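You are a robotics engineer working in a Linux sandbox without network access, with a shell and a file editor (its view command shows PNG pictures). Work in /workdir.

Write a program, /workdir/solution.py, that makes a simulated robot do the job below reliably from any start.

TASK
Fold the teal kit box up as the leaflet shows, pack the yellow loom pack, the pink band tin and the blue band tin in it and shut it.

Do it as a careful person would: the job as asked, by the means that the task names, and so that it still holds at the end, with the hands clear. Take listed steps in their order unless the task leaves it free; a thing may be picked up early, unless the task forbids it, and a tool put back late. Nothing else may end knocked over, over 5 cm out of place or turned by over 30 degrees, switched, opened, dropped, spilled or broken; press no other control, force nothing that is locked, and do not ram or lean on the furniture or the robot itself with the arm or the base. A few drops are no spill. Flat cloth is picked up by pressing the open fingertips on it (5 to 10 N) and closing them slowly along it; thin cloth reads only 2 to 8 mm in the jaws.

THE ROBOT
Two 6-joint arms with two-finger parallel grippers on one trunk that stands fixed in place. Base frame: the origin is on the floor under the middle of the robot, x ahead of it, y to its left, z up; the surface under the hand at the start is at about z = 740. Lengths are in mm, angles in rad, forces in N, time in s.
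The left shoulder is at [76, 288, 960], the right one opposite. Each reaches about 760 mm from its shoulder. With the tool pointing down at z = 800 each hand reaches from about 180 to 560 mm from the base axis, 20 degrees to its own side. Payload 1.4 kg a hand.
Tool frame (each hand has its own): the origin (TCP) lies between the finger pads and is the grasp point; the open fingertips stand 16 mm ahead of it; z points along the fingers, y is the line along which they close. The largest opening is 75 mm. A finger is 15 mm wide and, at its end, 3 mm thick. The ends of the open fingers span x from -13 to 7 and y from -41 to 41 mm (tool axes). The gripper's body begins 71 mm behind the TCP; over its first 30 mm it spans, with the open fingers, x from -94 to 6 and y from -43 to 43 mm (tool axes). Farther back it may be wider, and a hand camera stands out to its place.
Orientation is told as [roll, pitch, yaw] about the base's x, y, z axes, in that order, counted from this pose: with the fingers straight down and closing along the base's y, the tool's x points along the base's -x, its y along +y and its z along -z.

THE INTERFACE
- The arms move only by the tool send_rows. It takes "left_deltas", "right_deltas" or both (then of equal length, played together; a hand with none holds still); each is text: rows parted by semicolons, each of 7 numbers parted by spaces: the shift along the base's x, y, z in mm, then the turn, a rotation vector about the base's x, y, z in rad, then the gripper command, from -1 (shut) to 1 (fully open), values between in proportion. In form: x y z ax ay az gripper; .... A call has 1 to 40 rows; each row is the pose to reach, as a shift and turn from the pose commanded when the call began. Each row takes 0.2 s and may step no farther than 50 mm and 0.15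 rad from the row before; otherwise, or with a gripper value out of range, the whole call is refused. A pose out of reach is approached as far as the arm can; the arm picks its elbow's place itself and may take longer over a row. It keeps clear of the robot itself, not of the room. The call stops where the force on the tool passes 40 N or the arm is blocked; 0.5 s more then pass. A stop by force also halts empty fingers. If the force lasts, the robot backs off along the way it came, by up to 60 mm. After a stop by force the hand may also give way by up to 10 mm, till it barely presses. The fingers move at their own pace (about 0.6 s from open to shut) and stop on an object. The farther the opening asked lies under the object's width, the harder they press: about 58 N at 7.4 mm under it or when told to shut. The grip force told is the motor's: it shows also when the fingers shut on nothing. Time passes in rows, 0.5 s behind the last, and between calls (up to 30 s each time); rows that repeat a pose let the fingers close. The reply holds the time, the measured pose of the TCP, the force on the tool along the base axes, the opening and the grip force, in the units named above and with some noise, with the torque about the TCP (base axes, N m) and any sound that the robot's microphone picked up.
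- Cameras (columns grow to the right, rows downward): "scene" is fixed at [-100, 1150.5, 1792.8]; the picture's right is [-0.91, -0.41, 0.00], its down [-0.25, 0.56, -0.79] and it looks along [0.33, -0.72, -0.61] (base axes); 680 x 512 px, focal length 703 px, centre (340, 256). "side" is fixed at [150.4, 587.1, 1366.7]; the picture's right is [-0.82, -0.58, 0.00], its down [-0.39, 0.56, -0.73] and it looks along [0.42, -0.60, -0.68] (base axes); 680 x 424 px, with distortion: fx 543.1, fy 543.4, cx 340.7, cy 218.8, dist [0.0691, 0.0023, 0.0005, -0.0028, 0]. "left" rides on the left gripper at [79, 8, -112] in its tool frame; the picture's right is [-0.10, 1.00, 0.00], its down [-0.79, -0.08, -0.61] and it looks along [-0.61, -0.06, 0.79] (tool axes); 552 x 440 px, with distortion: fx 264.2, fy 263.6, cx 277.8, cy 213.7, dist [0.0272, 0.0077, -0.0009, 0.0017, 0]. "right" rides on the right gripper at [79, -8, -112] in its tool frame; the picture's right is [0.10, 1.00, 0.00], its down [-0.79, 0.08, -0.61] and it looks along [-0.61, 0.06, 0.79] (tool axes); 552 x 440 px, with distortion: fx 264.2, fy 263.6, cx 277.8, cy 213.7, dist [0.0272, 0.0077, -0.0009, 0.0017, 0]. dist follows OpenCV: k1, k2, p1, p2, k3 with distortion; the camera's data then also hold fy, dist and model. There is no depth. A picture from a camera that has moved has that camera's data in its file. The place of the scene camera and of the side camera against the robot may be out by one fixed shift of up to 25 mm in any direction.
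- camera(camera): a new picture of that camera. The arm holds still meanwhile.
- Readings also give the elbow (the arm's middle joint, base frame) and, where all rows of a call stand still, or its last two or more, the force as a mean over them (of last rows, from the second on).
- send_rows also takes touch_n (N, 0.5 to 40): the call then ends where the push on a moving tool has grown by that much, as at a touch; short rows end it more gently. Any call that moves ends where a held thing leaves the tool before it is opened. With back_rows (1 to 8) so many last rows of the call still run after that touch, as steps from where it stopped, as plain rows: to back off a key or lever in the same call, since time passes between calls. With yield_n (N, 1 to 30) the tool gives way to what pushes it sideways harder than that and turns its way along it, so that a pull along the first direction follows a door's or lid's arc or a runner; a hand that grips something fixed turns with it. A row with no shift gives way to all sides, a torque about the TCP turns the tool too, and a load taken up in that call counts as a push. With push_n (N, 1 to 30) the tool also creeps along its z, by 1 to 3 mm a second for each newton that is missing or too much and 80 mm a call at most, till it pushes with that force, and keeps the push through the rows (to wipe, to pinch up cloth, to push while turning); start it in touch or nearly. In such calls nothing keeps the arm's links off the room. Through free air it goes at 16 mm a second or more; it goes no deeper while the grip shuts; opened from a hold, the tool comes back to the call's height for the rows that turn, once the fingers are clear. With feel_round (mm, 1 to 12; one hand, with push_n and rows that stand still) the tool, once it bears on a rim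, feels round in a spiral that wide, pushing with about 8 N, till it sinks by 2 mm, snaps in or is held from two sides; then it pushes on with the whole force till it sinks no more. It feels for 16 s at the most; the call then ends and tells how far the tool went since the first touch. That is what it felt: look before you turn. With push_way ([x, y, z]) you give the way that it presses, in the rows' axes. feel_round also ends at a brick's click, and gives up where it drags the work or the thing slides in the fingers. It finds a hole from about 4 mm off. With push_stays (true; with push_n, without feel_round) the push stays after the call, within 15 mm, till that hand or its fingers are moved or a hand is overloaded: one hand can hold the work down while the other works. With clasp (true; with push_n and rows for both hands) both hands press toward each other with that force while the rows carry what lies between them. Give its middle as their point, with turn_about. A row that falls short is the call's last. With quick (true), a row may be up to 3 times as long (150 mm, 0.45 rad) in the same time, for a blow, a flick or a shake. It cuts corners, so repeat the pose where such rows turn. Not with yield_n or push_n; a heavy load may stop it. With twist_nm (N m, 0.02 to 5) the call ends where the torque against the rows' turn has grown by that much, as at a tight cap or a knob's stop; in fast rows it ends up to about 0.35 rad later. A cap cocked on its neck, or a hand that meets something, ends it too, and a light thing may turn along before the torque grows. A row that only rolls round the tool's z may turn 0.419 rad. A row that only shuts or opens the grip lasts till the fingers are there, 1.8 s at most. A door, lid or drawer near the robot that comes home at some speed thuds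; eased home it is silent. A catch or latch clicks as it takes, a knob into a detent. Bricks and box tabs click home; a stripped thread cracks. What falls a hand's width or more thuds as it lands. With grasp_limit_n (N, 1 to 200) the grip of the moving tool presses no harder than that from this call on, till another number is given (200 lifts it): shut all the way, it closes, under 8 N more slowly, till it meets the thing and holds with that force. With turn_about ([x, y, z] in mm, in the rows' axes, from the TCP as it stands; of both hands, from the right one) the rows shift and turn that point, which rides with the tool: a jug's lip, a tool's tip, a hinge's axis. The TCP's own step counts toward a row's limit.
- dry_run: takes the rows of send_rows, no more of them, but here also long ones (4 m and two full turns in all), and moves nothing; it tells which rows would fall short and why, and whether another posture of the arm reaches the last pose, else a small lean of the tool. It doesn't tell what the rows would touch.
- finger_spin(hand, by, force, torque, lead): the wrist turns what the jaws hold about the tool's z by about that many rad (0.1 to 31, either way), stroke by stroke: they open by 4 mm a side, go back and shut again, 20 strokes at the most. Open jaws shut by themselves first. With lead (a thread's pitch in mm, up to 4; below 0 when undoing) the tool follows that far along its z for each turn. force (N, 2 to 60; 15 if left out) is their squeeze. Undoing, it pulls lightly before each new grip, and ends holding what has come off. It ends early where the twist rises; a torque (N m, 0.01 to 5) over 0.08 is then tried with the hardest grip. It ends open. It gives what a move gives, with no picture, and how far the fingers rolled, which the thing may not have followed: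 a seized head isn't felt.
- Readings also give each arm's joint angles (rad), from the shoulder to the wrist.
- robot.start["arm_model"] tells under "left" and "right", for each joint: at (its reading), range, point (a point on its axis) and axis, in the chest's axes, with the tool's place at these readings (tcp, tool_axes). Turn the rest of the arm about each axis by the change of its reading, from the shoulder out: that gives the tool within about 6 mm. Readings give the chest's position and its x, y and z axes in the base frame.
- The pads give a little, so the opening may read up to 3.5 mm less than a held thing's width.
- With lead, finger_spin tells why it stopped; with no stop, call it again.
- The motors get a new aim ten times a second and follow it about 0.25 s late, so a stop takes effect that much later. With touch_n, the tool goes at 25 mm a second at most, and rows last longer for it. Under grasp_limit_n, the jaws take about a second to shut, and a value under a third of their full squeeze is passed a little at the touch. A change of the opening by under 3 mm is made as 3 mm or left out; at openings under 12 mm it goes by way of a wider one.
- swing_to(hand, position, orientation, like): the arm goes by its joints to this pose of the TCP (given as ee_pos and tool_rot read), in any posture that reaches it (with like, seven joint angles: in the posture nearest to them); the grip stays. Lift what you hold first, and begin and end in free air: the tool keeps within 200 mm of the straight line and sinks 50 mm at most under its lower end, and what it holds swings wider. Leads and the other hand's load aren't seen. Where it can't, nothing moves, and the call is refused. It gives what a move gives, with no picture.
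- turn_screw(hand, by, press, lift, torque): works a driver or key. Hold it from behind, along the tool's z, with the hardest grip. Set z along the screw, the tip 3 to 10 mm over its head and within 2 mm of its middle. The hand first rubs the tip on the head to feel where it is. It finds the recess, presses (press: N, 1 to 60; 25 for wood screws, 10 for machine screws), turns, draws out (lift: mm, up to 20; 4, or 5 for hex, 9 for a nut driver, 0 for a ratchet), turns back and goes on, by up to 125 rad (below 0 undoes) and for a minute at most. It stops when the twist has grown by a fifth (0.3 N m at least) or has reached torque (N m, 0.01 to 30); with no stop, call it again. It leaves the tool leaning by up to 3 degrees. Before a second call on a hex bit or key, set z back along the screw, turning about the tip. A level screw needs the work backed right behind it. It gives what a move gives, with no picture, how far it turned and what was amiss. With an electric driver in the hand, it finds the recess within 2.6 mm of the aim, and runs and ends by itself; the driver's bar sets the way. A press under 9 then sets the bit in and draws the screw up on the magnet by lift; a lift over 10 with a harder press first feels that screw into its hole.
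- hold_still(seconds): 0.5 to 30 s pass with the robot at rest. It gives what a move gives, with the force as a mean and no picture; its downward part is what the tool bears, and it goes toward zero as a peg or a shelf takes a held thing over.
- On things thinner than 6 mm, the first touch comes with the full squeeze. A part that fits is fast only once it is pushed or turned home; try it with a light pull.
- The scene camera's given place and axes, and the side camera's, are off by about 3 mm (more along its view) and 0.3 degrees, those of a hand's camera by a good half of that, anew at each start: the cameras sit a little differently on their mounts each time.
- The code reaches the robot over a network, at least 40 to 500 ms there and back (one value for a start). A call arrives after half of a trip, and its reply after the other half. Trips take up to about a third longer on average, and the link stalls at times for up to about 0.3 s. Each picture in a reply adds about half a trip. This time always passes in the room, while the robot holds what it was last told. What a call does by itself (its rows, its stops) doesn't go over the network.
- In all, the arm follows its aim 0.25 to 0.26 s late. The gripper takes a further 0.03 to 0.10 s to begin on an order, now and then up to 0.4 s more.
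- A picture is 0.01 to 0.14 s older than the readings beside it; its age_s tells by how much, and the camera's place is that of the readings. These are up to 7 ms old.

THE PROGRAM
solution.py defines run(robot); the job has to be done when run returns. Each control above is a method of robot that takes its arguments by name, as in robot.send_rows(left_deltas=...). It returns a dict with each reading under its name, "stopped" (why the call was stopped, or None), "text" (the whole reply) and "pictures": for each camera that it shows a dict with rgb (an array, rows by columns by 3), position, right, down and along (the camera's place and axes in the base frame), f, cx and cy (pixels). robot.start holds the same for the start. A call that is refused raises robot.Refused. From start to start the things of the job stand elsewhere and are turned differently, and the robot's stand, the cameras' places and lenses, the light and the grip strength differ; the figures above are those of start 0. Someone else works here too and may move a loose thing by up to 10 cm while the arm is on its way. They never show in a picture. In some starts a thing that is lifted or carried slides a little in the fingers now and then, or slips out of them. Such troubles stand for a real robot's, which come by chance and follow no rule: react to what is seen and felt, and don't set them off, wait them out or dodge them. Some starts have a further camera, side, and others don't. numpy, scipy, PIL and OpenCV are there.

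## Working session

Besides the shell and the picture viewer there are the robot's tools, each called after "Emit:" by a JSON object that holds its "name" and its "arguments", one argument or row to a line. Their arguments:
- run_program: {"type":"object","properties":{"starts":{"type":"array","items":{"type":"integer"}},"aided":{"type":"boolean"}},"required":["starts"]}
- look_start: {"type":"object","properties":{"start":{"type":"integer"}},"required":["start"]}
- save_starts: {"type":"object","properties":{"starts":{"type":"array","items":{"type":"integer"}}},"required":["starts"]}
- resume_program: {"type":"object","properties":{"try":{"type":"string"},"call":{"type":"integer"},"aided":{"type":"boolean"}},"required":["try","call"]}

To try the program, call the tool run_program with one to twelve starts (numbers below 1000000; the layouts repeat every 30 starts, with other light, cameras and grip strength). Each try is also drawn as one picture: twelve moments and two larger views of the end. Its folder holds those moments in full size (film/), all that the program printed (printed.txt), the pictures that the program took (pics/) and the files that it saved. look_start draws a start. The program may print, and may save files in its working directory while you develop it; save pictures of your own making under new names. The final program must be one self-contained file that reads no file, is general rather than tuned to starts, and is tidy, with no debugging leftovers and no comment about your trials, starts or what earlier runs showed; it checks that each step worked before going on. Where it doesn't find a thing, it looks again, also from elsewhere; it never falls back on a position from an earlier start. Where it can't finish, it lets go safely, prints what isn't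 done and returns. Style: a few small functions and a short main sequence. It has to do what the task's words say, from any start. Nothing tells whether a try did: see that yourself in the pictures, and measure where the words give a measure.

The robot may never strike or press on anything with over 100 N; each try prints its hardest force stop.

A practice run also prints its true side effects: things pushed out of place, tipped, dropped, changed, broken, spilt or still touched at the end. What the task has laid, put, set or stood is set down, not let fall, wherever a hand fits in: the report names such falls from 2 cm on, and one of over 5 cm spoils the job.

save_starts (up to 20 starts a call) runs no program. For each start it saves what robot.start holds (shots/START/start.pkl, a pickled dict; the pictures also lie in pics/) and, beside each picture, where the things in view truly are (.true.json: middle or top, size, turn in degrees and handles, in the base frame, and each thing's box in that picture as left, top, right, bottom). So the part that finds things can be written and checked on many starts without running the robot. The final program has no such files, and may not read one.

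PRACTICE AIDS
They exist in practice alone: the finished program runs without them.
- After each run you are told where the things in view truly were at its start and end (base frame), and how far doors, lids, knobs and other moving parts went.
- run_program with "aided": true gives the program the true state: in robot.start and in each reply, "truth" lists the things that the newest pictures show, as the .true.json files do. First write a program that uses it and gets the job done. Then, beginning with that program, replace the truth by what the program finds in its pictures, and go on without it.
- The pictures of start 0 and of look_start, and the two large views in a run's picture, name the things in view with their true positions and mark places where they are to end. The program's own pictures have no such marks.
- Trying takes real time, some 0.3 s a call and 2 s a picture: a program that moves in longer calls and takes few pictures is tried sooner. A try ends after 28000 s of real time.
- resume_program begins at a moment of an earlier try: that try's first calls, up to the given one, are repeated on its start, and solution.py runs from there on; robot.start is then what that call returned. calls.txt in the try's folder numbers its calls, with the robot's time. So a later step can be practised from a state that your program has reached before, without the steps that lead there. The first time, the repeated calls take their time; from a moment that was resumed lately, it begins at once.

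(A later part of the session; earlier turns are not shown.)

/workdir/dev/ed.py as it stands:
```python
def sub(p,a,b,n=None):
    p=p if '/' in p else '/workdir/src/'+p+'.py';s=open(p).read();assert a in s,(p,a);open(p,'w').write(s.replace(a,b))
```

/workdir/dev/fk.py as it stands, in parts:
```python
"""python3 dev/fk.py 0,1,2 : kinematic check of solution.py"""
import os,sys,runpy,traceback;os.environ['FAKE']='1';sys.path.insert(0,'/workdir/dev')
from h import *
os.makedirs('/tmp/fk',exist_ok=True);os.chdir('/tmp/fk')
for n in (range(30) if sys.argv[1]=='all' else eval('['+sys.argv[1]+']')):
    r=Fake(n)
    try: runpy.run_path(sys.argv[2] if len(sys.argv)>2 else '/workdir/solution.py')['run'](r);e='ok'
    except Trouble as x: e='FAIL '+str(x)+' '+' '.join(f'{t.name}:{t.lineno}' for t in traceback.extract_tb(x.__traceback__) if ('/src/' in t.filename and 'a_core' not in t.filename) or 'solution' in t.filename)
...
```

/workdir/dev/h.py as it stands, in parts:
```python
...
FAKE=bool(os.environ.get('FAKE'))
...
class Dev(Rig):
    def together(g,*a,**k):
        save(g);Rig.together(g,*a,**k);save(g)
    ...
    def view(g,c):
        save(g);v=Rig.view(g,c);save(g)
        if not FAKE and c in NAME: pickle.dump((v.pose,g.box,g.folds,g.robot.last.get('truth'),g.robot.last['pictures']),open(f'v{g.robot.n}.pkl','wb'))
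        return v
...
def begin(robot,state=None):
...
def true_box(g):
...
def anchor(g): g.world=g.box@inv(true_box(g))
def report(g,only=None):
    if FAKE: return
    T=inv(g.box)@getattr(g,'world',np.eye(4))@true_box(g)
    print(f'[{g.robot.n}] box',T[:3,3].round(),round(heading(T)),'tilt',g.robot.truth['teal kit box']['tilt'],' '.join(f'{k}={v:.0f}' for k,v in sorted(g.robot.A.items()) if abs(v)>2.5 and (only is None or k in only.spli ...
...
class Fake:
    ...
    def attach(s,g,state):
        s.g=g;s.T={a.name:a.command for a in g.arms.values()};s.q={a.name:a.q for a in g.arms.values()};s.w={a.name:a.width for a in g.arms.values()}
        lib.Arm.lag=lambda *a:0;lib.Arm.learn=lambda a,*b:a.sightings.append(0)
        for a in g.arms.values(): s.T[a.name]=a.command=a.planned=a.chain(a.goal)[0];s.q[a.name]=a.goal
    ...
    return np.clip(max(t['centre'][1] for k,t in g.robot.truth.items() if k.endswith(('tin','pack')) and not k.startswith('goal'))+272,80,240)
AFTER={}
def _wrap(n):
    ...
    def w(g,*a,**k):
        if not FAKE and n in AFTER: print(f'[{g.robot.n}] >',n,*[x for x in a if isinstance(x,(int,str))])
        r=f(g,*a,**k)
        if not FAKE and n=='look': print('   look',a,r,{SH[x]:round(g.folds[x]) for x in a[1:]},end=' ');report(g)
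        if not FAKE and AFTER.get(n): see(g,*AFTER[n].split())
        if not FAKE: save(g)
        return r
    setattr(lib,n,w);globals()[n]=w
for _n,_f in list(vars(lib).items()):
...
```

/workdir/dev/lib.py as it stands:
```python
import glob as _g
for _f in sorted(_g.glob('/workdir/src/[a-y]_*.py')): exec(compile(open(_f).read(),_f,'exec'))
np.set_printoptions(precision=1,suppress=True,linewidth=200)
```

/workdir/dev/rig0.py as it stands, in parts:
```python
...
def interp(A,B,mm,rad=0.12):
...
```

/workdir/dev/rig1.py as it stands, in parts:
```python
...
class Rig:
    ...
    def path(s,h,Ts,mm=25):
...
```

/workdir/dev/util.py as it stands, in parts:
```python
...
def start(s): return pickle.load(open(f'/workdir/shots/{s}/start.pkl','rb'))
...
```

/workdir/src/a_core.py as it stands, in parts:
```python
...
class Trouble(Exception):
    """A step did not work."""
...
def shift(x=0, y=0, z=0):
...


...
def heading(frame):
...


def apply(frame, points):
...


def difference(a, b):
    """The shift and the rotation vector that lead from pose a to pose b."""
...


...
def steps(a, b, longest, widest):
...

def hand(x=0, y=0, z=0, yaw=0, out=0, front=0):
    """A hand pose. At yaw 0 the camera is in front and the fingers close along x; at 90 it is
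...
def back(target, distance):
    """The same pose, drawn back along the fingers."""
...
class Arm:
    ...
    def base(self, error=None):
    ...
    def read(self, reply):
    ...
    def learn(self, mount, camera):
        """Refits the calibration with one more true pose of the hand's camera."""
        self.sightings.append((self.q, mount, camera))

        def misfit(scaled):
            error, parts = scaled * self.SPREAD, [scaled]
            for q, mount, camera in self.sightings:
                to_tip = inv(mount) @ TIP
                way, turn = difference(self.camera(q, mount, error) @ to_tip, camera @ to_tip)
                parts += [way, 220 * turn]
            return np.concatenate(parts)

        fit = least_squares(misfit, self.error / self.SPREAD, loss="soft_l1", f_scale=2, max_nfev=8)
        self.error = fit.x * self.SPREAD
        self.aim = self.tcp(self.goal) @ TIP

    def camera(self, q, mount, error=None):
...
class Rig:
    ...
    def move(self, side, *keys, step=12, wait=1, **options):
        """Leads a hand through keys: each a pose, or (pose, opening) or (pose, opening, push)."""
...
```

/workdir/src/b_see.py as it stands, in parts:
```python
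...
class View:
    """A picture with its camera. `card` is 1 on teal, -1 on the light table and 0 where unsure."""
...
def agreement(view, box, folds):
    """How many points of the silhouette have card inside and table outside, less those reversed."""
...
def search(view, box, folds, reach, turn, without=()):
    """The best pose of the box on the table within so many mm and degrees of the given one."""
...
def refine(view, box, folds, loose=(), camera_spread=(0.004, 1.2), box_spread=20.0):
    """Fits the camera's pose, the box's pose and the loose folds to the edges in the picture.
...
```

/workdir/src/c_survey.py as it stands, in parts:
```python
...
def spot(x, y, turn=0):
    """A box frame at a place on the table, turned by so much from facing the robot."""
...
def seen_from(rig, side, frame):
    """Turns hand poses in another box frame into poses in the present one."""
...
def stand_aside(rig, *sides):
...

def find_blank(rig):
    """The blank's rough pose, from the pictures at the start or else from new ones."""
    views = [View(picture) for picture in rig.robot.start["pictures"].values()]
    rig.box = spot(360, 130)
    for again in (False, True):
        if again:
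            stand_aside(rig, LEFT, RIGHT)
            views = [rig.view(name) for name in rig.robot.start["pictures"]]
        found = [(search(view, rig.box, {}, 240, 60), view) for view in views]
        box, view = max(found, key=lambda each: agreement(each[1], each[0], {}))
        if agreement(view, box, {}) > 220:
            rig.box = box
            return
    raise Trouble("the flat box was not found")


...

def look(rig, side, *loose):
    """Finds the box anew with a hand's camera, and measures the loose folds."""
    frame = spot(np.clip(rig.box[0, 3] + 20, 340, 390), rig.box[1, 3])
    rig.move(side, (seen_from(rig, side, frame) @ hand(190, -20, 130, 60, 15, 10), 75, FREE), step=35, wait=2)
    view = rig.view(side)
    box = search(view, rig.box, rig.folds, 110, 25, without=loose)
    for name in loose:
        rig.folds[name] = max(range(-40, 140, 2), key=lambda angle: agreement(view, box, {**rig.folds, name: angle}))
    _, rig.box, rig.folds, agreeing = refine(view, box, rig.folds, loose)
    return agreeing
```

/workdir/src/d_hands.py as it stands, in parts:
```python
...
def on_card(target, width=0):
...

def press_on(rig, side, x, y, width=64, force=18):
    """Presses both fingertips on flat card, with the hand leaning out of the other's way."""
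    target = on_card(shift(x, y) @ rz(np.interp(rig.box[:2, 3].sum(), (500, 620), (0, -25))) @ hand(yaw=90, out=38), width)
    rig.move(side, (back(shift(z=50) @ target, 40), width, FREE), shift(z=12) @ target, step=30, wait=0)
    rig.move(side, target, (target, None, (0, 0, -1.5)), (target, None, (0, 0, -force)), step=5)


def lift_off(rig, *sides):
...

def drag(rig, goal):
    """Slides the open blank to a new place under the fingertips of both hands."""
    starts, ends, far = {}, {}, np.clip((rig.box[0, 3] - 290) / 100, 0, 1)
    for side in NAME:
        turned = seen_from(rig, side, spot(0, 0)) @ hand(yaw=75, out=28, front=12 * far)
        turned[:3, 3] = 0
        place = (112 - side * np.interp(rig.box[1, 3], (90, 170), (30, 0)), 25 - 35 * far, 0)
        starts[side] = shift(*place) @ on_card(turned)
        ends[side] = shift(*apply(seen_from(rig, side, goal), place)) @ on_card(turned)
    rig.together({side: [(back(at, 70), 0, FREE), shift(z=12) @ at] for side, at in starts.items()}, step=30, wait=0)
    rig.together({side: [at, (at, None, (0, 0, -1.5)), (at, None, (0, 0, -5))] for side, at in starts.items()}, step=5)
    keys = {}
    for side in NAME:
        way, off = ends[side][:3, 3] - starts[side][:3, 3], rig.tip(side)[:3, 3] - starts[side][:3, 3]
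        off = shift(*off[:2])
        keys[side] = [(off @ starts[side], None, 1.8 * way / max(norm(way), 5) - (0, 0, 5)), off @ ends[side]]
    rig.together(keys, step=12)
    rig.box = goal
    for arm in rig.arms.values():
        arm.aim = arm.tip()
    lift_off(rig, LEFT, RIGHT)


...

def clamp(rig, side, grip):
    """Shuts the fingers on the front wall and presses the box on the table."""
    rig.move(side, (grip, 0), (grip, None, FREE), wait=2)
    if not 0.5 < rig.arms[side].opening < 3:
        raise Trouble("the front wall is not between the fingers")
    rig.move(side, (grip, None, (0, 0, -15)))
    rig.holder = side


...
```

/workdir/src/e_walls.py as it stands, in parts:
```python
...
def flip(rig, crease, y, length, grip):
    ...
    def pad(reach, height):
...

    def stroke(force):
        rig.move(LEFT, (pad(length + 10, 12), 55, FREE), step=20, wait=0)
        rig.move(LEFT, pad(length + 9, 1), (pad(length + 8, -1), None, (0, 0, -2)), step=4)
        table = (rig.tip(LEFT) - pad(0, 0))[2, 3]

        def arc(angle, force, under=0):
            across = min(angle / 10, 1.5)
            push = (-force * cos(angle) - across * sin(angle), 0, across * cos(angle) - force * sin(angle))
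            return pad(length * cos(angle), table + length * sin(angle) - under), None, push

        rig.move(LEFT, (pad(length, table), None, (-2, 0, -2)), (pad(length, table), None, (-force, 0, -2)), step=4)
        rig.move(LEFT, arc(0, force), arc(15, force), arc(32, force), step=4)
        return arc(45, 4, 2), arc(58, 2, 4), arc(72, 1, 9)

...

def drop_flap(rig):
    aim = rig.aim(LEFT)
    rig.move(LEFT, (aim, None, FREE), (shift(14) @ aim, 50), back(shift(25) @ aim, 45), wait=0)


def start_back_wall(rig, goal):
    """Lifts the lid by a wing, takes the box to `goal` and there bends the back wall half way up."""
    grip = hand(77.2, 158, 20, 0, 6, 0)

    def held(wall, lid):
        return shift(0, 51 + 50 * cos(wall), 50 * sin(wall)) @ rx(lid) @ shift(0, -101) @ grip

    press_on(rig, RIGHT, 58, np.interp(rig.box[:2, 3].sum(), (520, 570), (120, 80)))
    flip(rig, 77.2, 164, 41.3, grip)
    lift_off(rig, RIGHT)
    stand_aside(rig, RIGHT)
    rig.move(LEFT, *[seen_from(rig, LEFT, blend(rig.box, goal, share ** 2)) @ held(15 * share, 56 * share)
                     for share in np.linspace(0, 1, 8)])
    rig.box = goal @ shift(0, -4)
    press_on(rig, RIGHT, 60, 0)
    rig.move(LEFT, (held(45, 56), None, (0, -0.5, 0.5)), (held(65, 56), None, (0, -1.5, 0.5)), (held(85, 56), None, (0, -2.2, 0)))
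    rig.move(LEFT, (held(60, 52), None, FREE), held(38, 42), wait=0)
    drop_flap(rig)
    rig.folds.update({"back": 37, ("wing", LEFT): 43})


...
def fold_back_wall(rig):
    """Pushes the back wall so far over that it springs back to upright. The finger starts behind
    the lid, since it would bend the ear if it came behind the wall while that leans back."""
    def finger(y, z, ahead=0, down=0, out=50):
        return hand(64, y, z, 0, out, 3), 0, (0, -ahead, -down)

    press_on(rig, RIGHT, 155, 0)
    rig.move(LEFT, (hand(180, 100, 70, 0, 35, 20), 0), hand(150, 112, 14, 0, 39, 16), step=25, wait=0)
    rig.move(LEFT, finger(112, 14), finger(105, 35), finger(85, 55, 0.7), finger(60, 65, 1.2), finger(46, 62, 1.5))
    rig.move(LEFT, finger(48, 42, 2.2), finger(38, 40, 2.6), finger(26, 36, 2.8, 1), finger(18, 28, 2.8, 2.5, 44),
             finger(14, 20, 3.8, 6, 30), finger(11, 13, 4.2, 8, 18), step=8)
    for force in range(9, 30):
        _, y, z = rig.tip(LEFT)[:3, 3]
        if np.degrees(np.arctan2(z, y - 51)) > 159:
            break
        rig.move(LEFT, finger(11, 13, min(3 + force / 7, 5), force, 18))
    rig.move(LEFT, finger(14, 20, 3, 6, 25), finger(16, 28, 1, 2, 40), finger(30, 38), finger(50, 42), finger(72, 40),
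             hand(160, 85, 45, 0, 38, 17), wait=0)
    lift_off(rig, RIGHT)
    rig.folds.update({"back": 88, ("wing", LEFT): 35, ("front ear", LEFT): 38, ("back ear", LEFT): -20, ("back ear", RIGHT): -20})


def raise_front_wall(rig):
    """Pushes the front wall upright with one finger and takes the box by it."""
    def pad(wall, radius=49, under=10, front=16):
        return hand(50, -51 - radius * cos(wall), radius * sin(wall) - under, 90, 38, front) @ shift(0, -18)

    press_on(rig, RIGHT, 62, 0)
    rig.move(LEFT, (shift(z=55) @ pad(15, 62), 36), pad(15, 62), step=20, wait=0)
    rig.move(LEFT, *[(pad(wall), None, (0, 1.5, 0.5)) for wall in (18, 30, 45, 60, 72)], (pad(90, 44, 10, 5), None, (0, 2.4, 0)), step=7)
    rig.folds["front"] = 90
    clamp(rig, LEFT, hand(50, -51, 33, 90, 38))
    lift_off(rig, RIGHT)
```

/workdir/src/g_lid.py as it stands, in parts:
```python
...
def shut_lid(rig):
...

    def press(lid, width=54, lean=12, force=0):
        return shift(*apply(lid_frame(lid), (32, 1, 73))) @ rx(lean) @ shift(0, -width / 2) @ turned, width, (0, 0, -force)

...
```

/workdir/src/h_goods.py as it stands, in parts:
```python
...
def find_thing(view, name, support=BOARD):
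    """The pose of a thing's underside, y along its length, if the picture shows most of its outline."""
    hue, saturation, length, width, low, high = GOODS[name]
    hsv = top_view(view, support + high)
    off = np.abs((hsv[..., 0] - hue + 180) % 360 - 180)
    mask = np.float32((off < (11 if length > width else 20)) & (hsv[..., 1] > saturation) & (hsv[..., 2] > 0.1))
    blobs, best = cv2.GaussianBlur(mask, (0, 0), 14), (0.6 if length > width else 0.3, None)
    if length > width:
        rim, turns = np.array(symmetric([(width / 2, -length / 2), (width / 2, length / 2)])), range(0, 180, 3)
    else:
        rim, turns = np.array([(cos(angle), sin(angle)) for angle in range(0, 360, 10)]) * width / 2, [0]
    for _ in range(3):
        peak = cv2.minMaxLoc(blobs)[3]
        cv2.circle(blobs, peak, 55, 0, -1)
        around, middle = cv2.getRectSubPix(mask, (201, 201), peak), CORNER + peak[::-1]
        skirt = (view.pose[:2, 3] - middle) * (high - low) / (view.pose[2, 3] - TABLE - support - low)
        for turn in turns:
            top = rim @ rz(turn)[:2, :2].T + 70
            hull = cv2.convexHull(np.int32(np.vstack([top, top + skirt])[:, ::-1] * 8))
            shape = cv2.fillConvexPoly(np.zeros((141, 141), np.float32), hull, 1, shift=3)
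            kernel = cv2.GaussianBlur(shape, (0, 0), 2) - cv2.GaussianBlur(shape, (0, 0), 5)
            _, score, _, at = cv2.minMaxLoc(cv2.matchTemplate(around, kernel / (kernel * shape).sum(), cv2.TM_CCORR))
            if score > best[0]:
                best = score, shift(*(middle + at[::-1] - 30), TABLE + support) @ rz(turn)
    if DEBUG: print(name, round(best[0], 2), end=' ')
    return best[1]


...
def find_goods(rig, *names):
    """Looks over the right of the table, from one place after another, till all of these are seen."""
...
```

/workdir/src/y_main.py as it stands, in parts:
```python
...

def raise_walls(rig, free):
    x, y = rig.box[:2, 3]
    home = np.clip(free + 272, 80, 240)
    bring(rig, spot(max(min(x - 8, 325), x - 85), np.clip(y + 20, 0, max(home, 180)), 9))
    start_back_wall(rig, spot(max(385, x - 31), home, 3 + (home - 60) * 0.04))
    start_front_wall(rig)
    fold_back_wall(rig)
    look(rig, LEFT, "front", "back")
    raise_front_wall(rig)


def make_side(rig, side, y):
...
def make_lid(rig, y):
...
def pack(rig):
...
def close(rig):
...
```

View /workdir/pics/a.png

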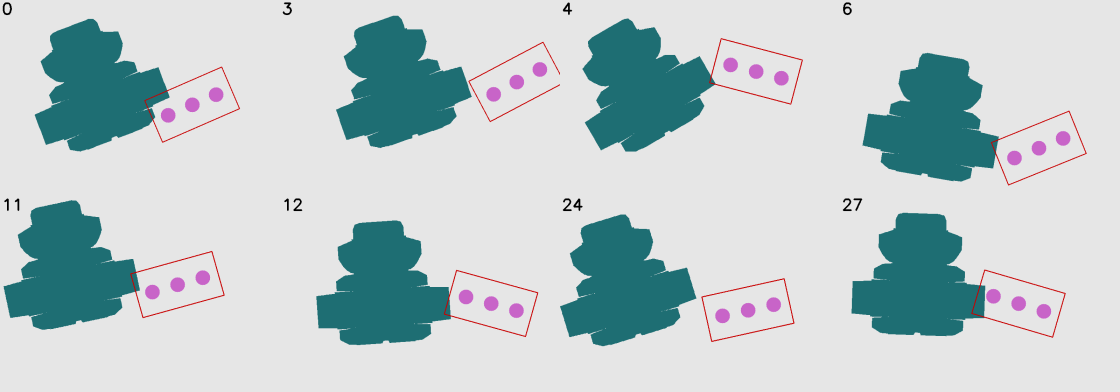

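```bash
cd /workdir && mkdir -p bak && cp -r src bak/src_101 && python3 - <<'E'
import sys;sys.path.insert(0,'dev')
from ed import sub
sub('a_core','''        """Refits the calibration with one more true pose of the hand's camera."""''','''        """Refits the calibration with one more true pose of the hand's camera; returns the worst misfit."""''')
sub('a_core','''        self.error = fit.x * self.SPREAD
        self.aim = self.tcp(self.goal) @ TIP
''','''        self.correct(fit.x * self.SPREAD)
        return np.abs(fit.fun[18:]).max()

    def correct(self, error):
        self.error = error
        self.aim = self.tcp(self.goal) @ TIP
''')
s=open('src/c_survey.py').read()
a=s.index('def find_blank');s=s[:a]+'''def look(rig, side, *loose):
    """Finds the box anew with a hand's camera and measures the loose folds."""
    frame = spot(np.clip(rig.box[0, 3], 365, 400), rig.box[1, 3])
    rig.move(side, (seen_from(rig, side, frame) @ hand(75, -40, 165, 25, 12, 20), 0, FREE), step=35, wait=2)
    view, fits = rig.view(side), []
    for box in (rig.box, *(search(view, rig.box, rig.folds, 110, 25, without) for without in {(), loose})):
        folds = dict(rig.folds)
        for name in loose:
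            folds[name] = max(range(-50, 140, 3), key=lambda angle: agreement(view, box, {**folds, name: angle}))
        fits.append(refine(view, box, folds, loose))
    _, rig.box, rig.folds, agreeing = max(fits, key=lambda fit: fit[3])
    return agreeing


def find_blank(rig, views):
    """Takes the blank's rough pose from the picture that shows it best."""
    found = [(search(view, spot(360, 130), {}, 240, 60), view) for view in views]
    box, view = max(found, key=lambda each: agreement(each[1], each[0], {}))
    seen = agreement(view, box, {}) > 220
    rig.box = box if seen else spot(360, 130)
    return seen


def calibrate(rig, side):
    """Looks at the blank from several postures to learn where the hand truly is."""
    arm, misfit = rig.arms[side], 0
    frame = spot(np.clip(rig.box[0, 3] + 40, 365, 390), np.clip(rig.box[1, 3], 40, 160 if side == LEFT else 110))
    for x, y, z, *turns in ((75, -40, 165, 25, 12, 20), (30, -30, 120, 0, 0, 15), (90, -20, 85, -10, 40, 5),
                            (30, 0, 70, 10, 0, 28), (60, -20, 110, 45, -5, 15), (110, 10, 80, 50, 25, 22),
                            (130, 30, 110, 90, 10, 10), (100, 0, 70, 90, 38, 10), (70, 20, 70, 70, 15, -8)):
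        rig.move(side, (seen_from(rig, side, frame) @ hand(x, y, z, *turns), 30), step=35, wait=2)
        view = rig.view(side)
        view.pose = rig.box @ inv(search(view, rig.box, {}, 40 if arm.sightings else 90, 10)) @ view.pose
        camera, _, _, agreeing = refine(view, rig.box, {}, camera_spread=(0.05, 15), box_spread=0.01)
        if agreeing > 110:
            misfit = arm.learn(view.mount, camera)
    stand_aside(rig, side)
    if DEBUG: print('calibrated', side, len(arm.sightings), round(misfit, 1))
    return len(arm.sightings) >= 6 and misfit < 12


def survey(rig):
    """Finds the blank and calibrates both arms on it; begins anew if it did not lie still meanwhile."""
    views = [View(picture) for picture in rig.robot.start["pictures"].values()]
    for _ in range(4):
        seen = find_blank(rig, views)
        stand_aside(rig, LEFT, RIGHT)
        if seen and calibrate(rig, LEFT) and calibrate(rig, RIGHT):
            # The box was only roughly found: what both arms agree on as their offset is rather the box's.
            common = np.zeros(18)
            common[8:11] = np.mean([arm.error[8:11] for arm in rig.arms.values()], 0)
            rig.box = before = inv(rig.arms[LEFT].base(common)) @ rig.box
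            for arm in rig.arms.values():
                arm.correct(arm.error - common)
            look(rig, LEFT)
            if DEBUG: print('still', difference(before, rig.box)[0])
            if steps(before, rig.box, 7, 0.05) == 1:
                return
        stand_aside(rig, LEFT, RIGHT)
        for arm in rig.arms.values():
            arm.sightings = []
            arm.correct(np.zeros(18))
        views = [rig.view(name) for name in rig.robot.start["pictures"]]
    raise Trouble("the flat box was not seen clearly")
'''
open('src/c_survey.py','w').write(s)

sub('d_hands','''def press_on(rig, side, x, y, width=64, force=18):
    """Presses both fingertips on flat card, with the hand leaning out of the other's way."""
    target = on_card(shift(x, y) @ rz(np.interp(rig.box[:2, 3].sum(), (500, 620), (0, -25))) @ hand(yaw=90, out=38), width)
    rig.move(side, (back(shift(z=50) @ target, 40), width, FREE), shift(z=12) @ target, step=30, wait=0)
    rig.move(side, target, (target, None, (0, 0, -1.5)), (target, None, (0, 0, -force)), step=5)
''','''def press(rig, target, width, force):
    """Sets the right hand's fingertips down and presses."""
    rig.move(RIGHT, (back(shift(z=35) @ target, 55), width, FREE), shift(z=12) @ target, step=30, wait=0)
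    rig.move(RIGHT, target, (target, None, (0, 0, -1.5)), (target, None, (0, 0, -force)), step=5)


def press_on(rig, x, y):
    """Holds flat card down with two fingertips, the right hand leaning out of the other's way."""
    turn = np.interp(rig.box[:2, 3].sum(), (500, 620), (0, -25))
    press(rig, on_card(shift(x, y) @ rz(turn) @ hand(yaw=90, out=38), 64), 64, 18)
''')
s=open('src/d_hands.py').read()
a=s.index('def drag');b=s.index('def clamp')
s=s[:a]+'''def drag(rig, goal, sides=(LEFT, RIGHT), force=5):
    """Slides the open blank to a new place under the fingertips."""
    starts, ends, far = {}, {}, np.clip((rig.box[0, 3] - 290) / 100, 0, 1)
    for side in sides:
        turned = seen_from(rig, side, spot(0, 0)) @ hand(yaw=75, out=28, front=12 * far)
        turned[:3, 3] = 0
        place = (112 - side * np.interp(rig.box[1, 3], (90, 170), (30, 0)), 25 - 35 * far, 0)
        starts[side] = shift(*place) @ on_card(turned)
        ends[side] = shift(*apply(seen_from(rig, side, goal), place)) @ on_card(turned)
    rig.together({side: [(back(at, 70), 0, FREE), shift(z=12) @ at] for side, at in starts.items()}, step=30, wait=0)
    rig.together({side: [at, (at, None, (0, 0, -1.5)), (at, None, (0, 0, -force))] for side, at in starts.items()}, step=5)
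    keys = {}
    for side in sides:
        way, off = ends[side][:3, 3] - starts[side][:3, 3], rig.tip(side)[:3, 3] - starts[side][:3, 3]
        off, push = shift(*off[:2]), force * (0.36 * way / max(norm(way), 5) - (0, 0, 1))
        keys[side] = [(off @ starts[side], None, push), off @ ends[side]]
    rig.together(keys, step=12)
    rig.box = goal
    for side in sides:
        rig.arms[side].aim = rig.arms[side].tip()
    lift_off(rig, *sides)


def free_blank(rig, places):
    """The goods' board may lie on the blank's flap: holds the board and draws the blank away from it."""
    first, middle, last = sorted((place[:2, 3] for place in places.values()), key=lambda at: at[1])
    across = (last - first)[::-1] * (48, -48) / norm(last - first)
    beside = min(middle + across, middle - across, key=lambda at: abs(at[0] - 370))
    for force in (10, 14, 18):
        gap = apply(rig.box, SAMPLES[:, 0])[:, 1].min() - last[1]
        if gap > 72:
            return
        press(rig, inv(rig.box) @ spot(*beside) @ hand(z=BOARD + 1, front=15), 0, 3)
        drag(rig, shift(0, 92 - gap) @ rig.box, [LEFT], force)
        lift_off(rig, RIGHT)
        look(rig, LEFT)
    raise Trouble("the flat box did not come free of the board")


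def bring(rig, goal):
    """Drags the blank till it is seen to lie near the goal."""
    for _ in range(3):
        if steps(rig.box, goal, 20, 0.1) == 1:
            break
        drag(rig, goal)
        look(rig, LEFT)


'''+s[b:]
open('src/d_hands.py','w').write(s)

s=open('src/e_walls.py').read()
a=s.index('    def stroke');b=s.index('def drop_flap')
s=s[:a]+'''    def lead(*keys, step=4):
        """The right hand, which holds the card down, pushes against the left so that the card stays."""
        holding = [(rig.aim(RIGHT), None, (push[0] / 2, 0, -18)) for _, _, push in keys]
        rig.together({LEFT: keys, RIGHT: holding}, step)

    def stroke(force):
        rig.move(LEFT, (pad(length + 10, 12), 55, FREE), step=20, wait=0)
        rig.move(LEFT, pad(length + 9, 1), (pad(length + 8, -1), None, (0, 0, -2)), step=4)
        table = (rig.tip(LEFT) - pad(0, 0))[2, 3]

        def arc(angle, force, under=0):
            across = min(angle / 10, 1.5)
            push = (-force * cos(angle) - across * sin(angle), 0, across * cos(angle) - force * sin(angle))
            return pad(length * cos(angle), table + length * sin(angle) - under), None, push

        lead((pad(length, table), None, (-2, 0, -2)), (pad(length, table), None, (-force, 0, -2)))
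        rig.box = rig.box @ shift(np.clip(-3 - (rig.tip(LEFT) - pad(length, 0))[0, 3], -8, 8))
        lead(arc(0, force), arc(15, force), arc(32, force))
        return arc(45, 4, 2), arc(58, 2, 4), arc(72, 1, 9)

    for force in (10, 12, 14):
        rig.move(LEFT, (pad(length + 10, 50), 55, FREE), step=35, wait=0)
        # The first stroke only sets the edge off the table, so that the second takes it higher on the pad.
        stroke(force)
        lead((pad(length, 22), None, FREE), step=12)
        lead(*stroke(force - 3), step=5)
        lead((shift(-15) @ grip, None, FREE), (grip, 4, FREE), (grip, 0, FREE), (grip, 0, FREE), step=7)
        if 0.5 < rig.arms[LEFT].opening < 3:
            return
    raise Trouble("a flap did not come off the table")


'''+s[b:]
s=s.replace('press_on(rig, RIGHT, 60, 0)','press_on(rig, 60, -10)').replace('press_on(rig, RIGHT, 58','press_on(rig, 58').replace('press_on(rig, RIGHT, 155','press_on(rig, 155')
s=s.replace('press_on(rig, RIGHT, 62, 0)','press(rig, on_card(hand(56, 9, front=42), 44), 44, 15)')
s=s.replace('> 159:','> 157:')
open('src/e_walls.py','w').write(s)
sub('y_main','''def raise_walls(rig, free):
    x, y''','''def raise_walls(rig, free):
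    x, y''')
sub('y_main','free + 272','free + 275')
sub('g_lid','def press(lid','def on_top(lid');s=open('src/g_lid.py').read().replace('press(7','on_top(7').replace('press(8','on_top(8').replace('press(9','on_top(9').replace('press(6','on_top(6');open('src/g_lid.py','w').write(s)
E
cat > solution.py <<'E'
import sys;sys.path.insert(0,'/workdir/dev')
from h import *
AFTER.update(free_blank='scene',bring='',start_back_wall='scene',start_front_wall='scene',fold_back_wall='scene',raise_front_wall='scene',fold_front_ear='scene',roll_side='scene',lock_side='scene',crease_wing='scene',fold_tuck='scene',shut_lid='scene')
def run(robot):
    g=begin(robot)
    survey(g)
    if not FAKE: anchor(g)
    P=find_goods(g,*GOODS);g.free=max(p[1,3] for p in P.values());free_blank(g,P);stand_aside(g,RIGHT)
    raise_walls(g,g.free);y=np.clip(g.free+165,60,120);make_side(g,RIGHT,y);make_side(g,LEFT,y);make_lid(g,y);pack(g);close(g)
E
(python3 dev/fk.py 0,3,4,5,6,11,12 > /tmp/f1.txt 2>&1 &  python3 dev/fk.py 14,20,21,24,26,27,29 > /tmp/f2.txt 2>&1; wait); cat /tmp/f1.txt /tmp/f2.txt | cut -c1-600
```

```text
Traceback (most recent call last):
  File "/workdir/dev/fk.py", line 7, in <module>
    try: runpy.run_path(sys.argv[2] if len(sys.argv)>2 else '/workdir/solution.py')['run'](r);e='ok'
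         ~~~~~~~~~~~~~~~~~~~~~~~~~~~~~~~~~~~~~~~~~~~~~~~~~~~~~~~~~~~~~~~~~~~~~~~~~~~~~~~~~^^^
  File "/workdir/solution.py", line 6, in run
    survey(g)
    ~~~~~~^^^
  File "/workdir/dev/h.py", line 126, in w
    r=f(g,*a,**k)
  File "/workdir/src/c_survey.py", line 71, in survey
    if seen and calibrate(rig, LEFT) and calibrate(rig, RIGHT):
                ~~~~~~~~~^^^^^^^^^^^
  File "/workdir/dev/h.py", line 126, in w
    r=f(g,*a,**k)
  File "/workdir/src/c_survey.py", line 62, in calibrate
    return len(arm.sightings) >= 6 and misfit < 12
                                       ^^^^^^^^^^^
TypeError: '<' not supported between instances of 'NoneType' and 'int'
Traceback (most recent call last):
  File "/workdir/dev/fk.py", line 7, in <module>
    try: runpy.run_path(sys.argv[2] if len(sys.argv)>2 else '/workdir/solution.py')['run'](r);e='ok'
         ~~~~~~~~~~~~~~~~~~~~~~~~~~~~~~~~~~~~~~~~~~~~~~~~~~~~~~~~~~~~~~~~~~~~~~~~~~~~~~~~~^^^
  File "/workdir/solution.py", line 6, in run
    survey(g)
    ~~~~~~^^^
  File "/workdir/dev/h.py", line 126, in w
    r=f(g,*a,**k)
  File "/workdir/src/c_survey.py", line 71, in survey
    if seen and calibrate(rig, LEFT) and calibrate(rig, RIGHT):
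                ~~~~~~~~~^^^^^^^^^^^
  File "/workdir/dev/h.py", line 126, in w
    r=f(g,*a,**k)
  File "/workdir/src/c_survey.py", line 62, in calibrate
    return len(arm.sightings) >= 6 and misfit < 12
                                       ^^^^^^^^^^^
TypeError: '<' not supported between instances of 'NoneType' and 'int'
```

```bash
cd /workdir && python3 - <<'E'
import sys;sys.path.insert(0,'dev')
from ed import sub
sub('/workdir/dev/h.py','lib.Arm.learn=lambda a,*b:a.sightings.append(0)','lib.Arm.learn=lambda a,*b:a.sightings.append(0) or 0')
sub('/workdir/dev/h.py',"end=' ');report(g)\n","""end=' ');report(g)
        if not FAKE and n=='look' and hasattr(g,'world') and OPT.get('truthfix'):
            T=g.world@true_box(g);T=spot(T[0,3],T[1,3],heading(T)+90)
            if steps(T,g.box,6,.06)>1: print('   TRUTHFIX');g.box=T
""")
sub('/workdir/dev/h.py',"AFTER={}","AFTER={};OPT={}")
sub('/workdir/dev/h.py',"def report(g,only=None):\n    if FAKE: return","def report(g,only=None):\n    if FAKE: return\n    if 'teal kit box' not in g.robot.truth: return print()")
sub('/workdir/dev/h.py',"g.robot.last['pictures']),open(","g.robot.last['pictures'],getattr(g,'world',None)),open(")
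s=open('solution.py').read().replace("def run(robot):","OPT['truthfix']=1;lib.DEBUG=not FAKE\ndef run(robot):");open('solution.py','w').write(s)
sub('h_goods',"    if DEBUG: print(name, round(best[0], 2), end=' ')\n","    if DEBUG: print(name[:4], round(best[0], 2), end=' ')\n")
E
(python3 dev/fk.py 0,3,4,5,6,11,12 > /tmp/f1.txt 2>&1 &  python3 dev/fk.py 14,20,21,24,26,27,29 > /tmp/f2.txt 2>&1; wait); cat /tmp/f1.txt /tmp/f2.txt | cut -c1-600
```

```text
0 ok 561 s | roll_side:58r arms24 | roll_side:58l arms25
3 ok 563 s | roll_side:58r arms24 | roll_side:58l arms25
4 ok 561 s | roll_side:58r arms24 | roll_side:58l arms25
5 ok 541 s | roll_side:58r arms24 | roll_side:58l arms25
6 ok 565 s | roll_side:58r arms24 | roll_side:58l arms25 | take:97r beam31 | take:98r beam31
11 ok 564 s | roll_side:58r arms24 | roll_side:58l arms25
12 ok 562 s | roll_side:58r arms24 | roll_side:58l arms25
14 ok 545 s | lead:15l beam33 | roll_side:58r arms24 | roll_side:58l arms25
20 ok 546 s | roll_side:58r arms24 | roll_side:58l arms25
21 ok 544 s | lead:15l beam30 | roll_side:58r arms24
24 ok 558 s | roll_side:58r arms24 | roll_side:58l arms25
26 ok 544 s | lead:15l beam33 | roll_side:58r arms24 | roll_side:58l arms25
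27 ok 562 s | lead:15l beam33 | roll_side:58r arms24 | roll_side:58l arms25
29 ok 546 s | roll_side:58r arms24 | roll_side:58l arms25
```

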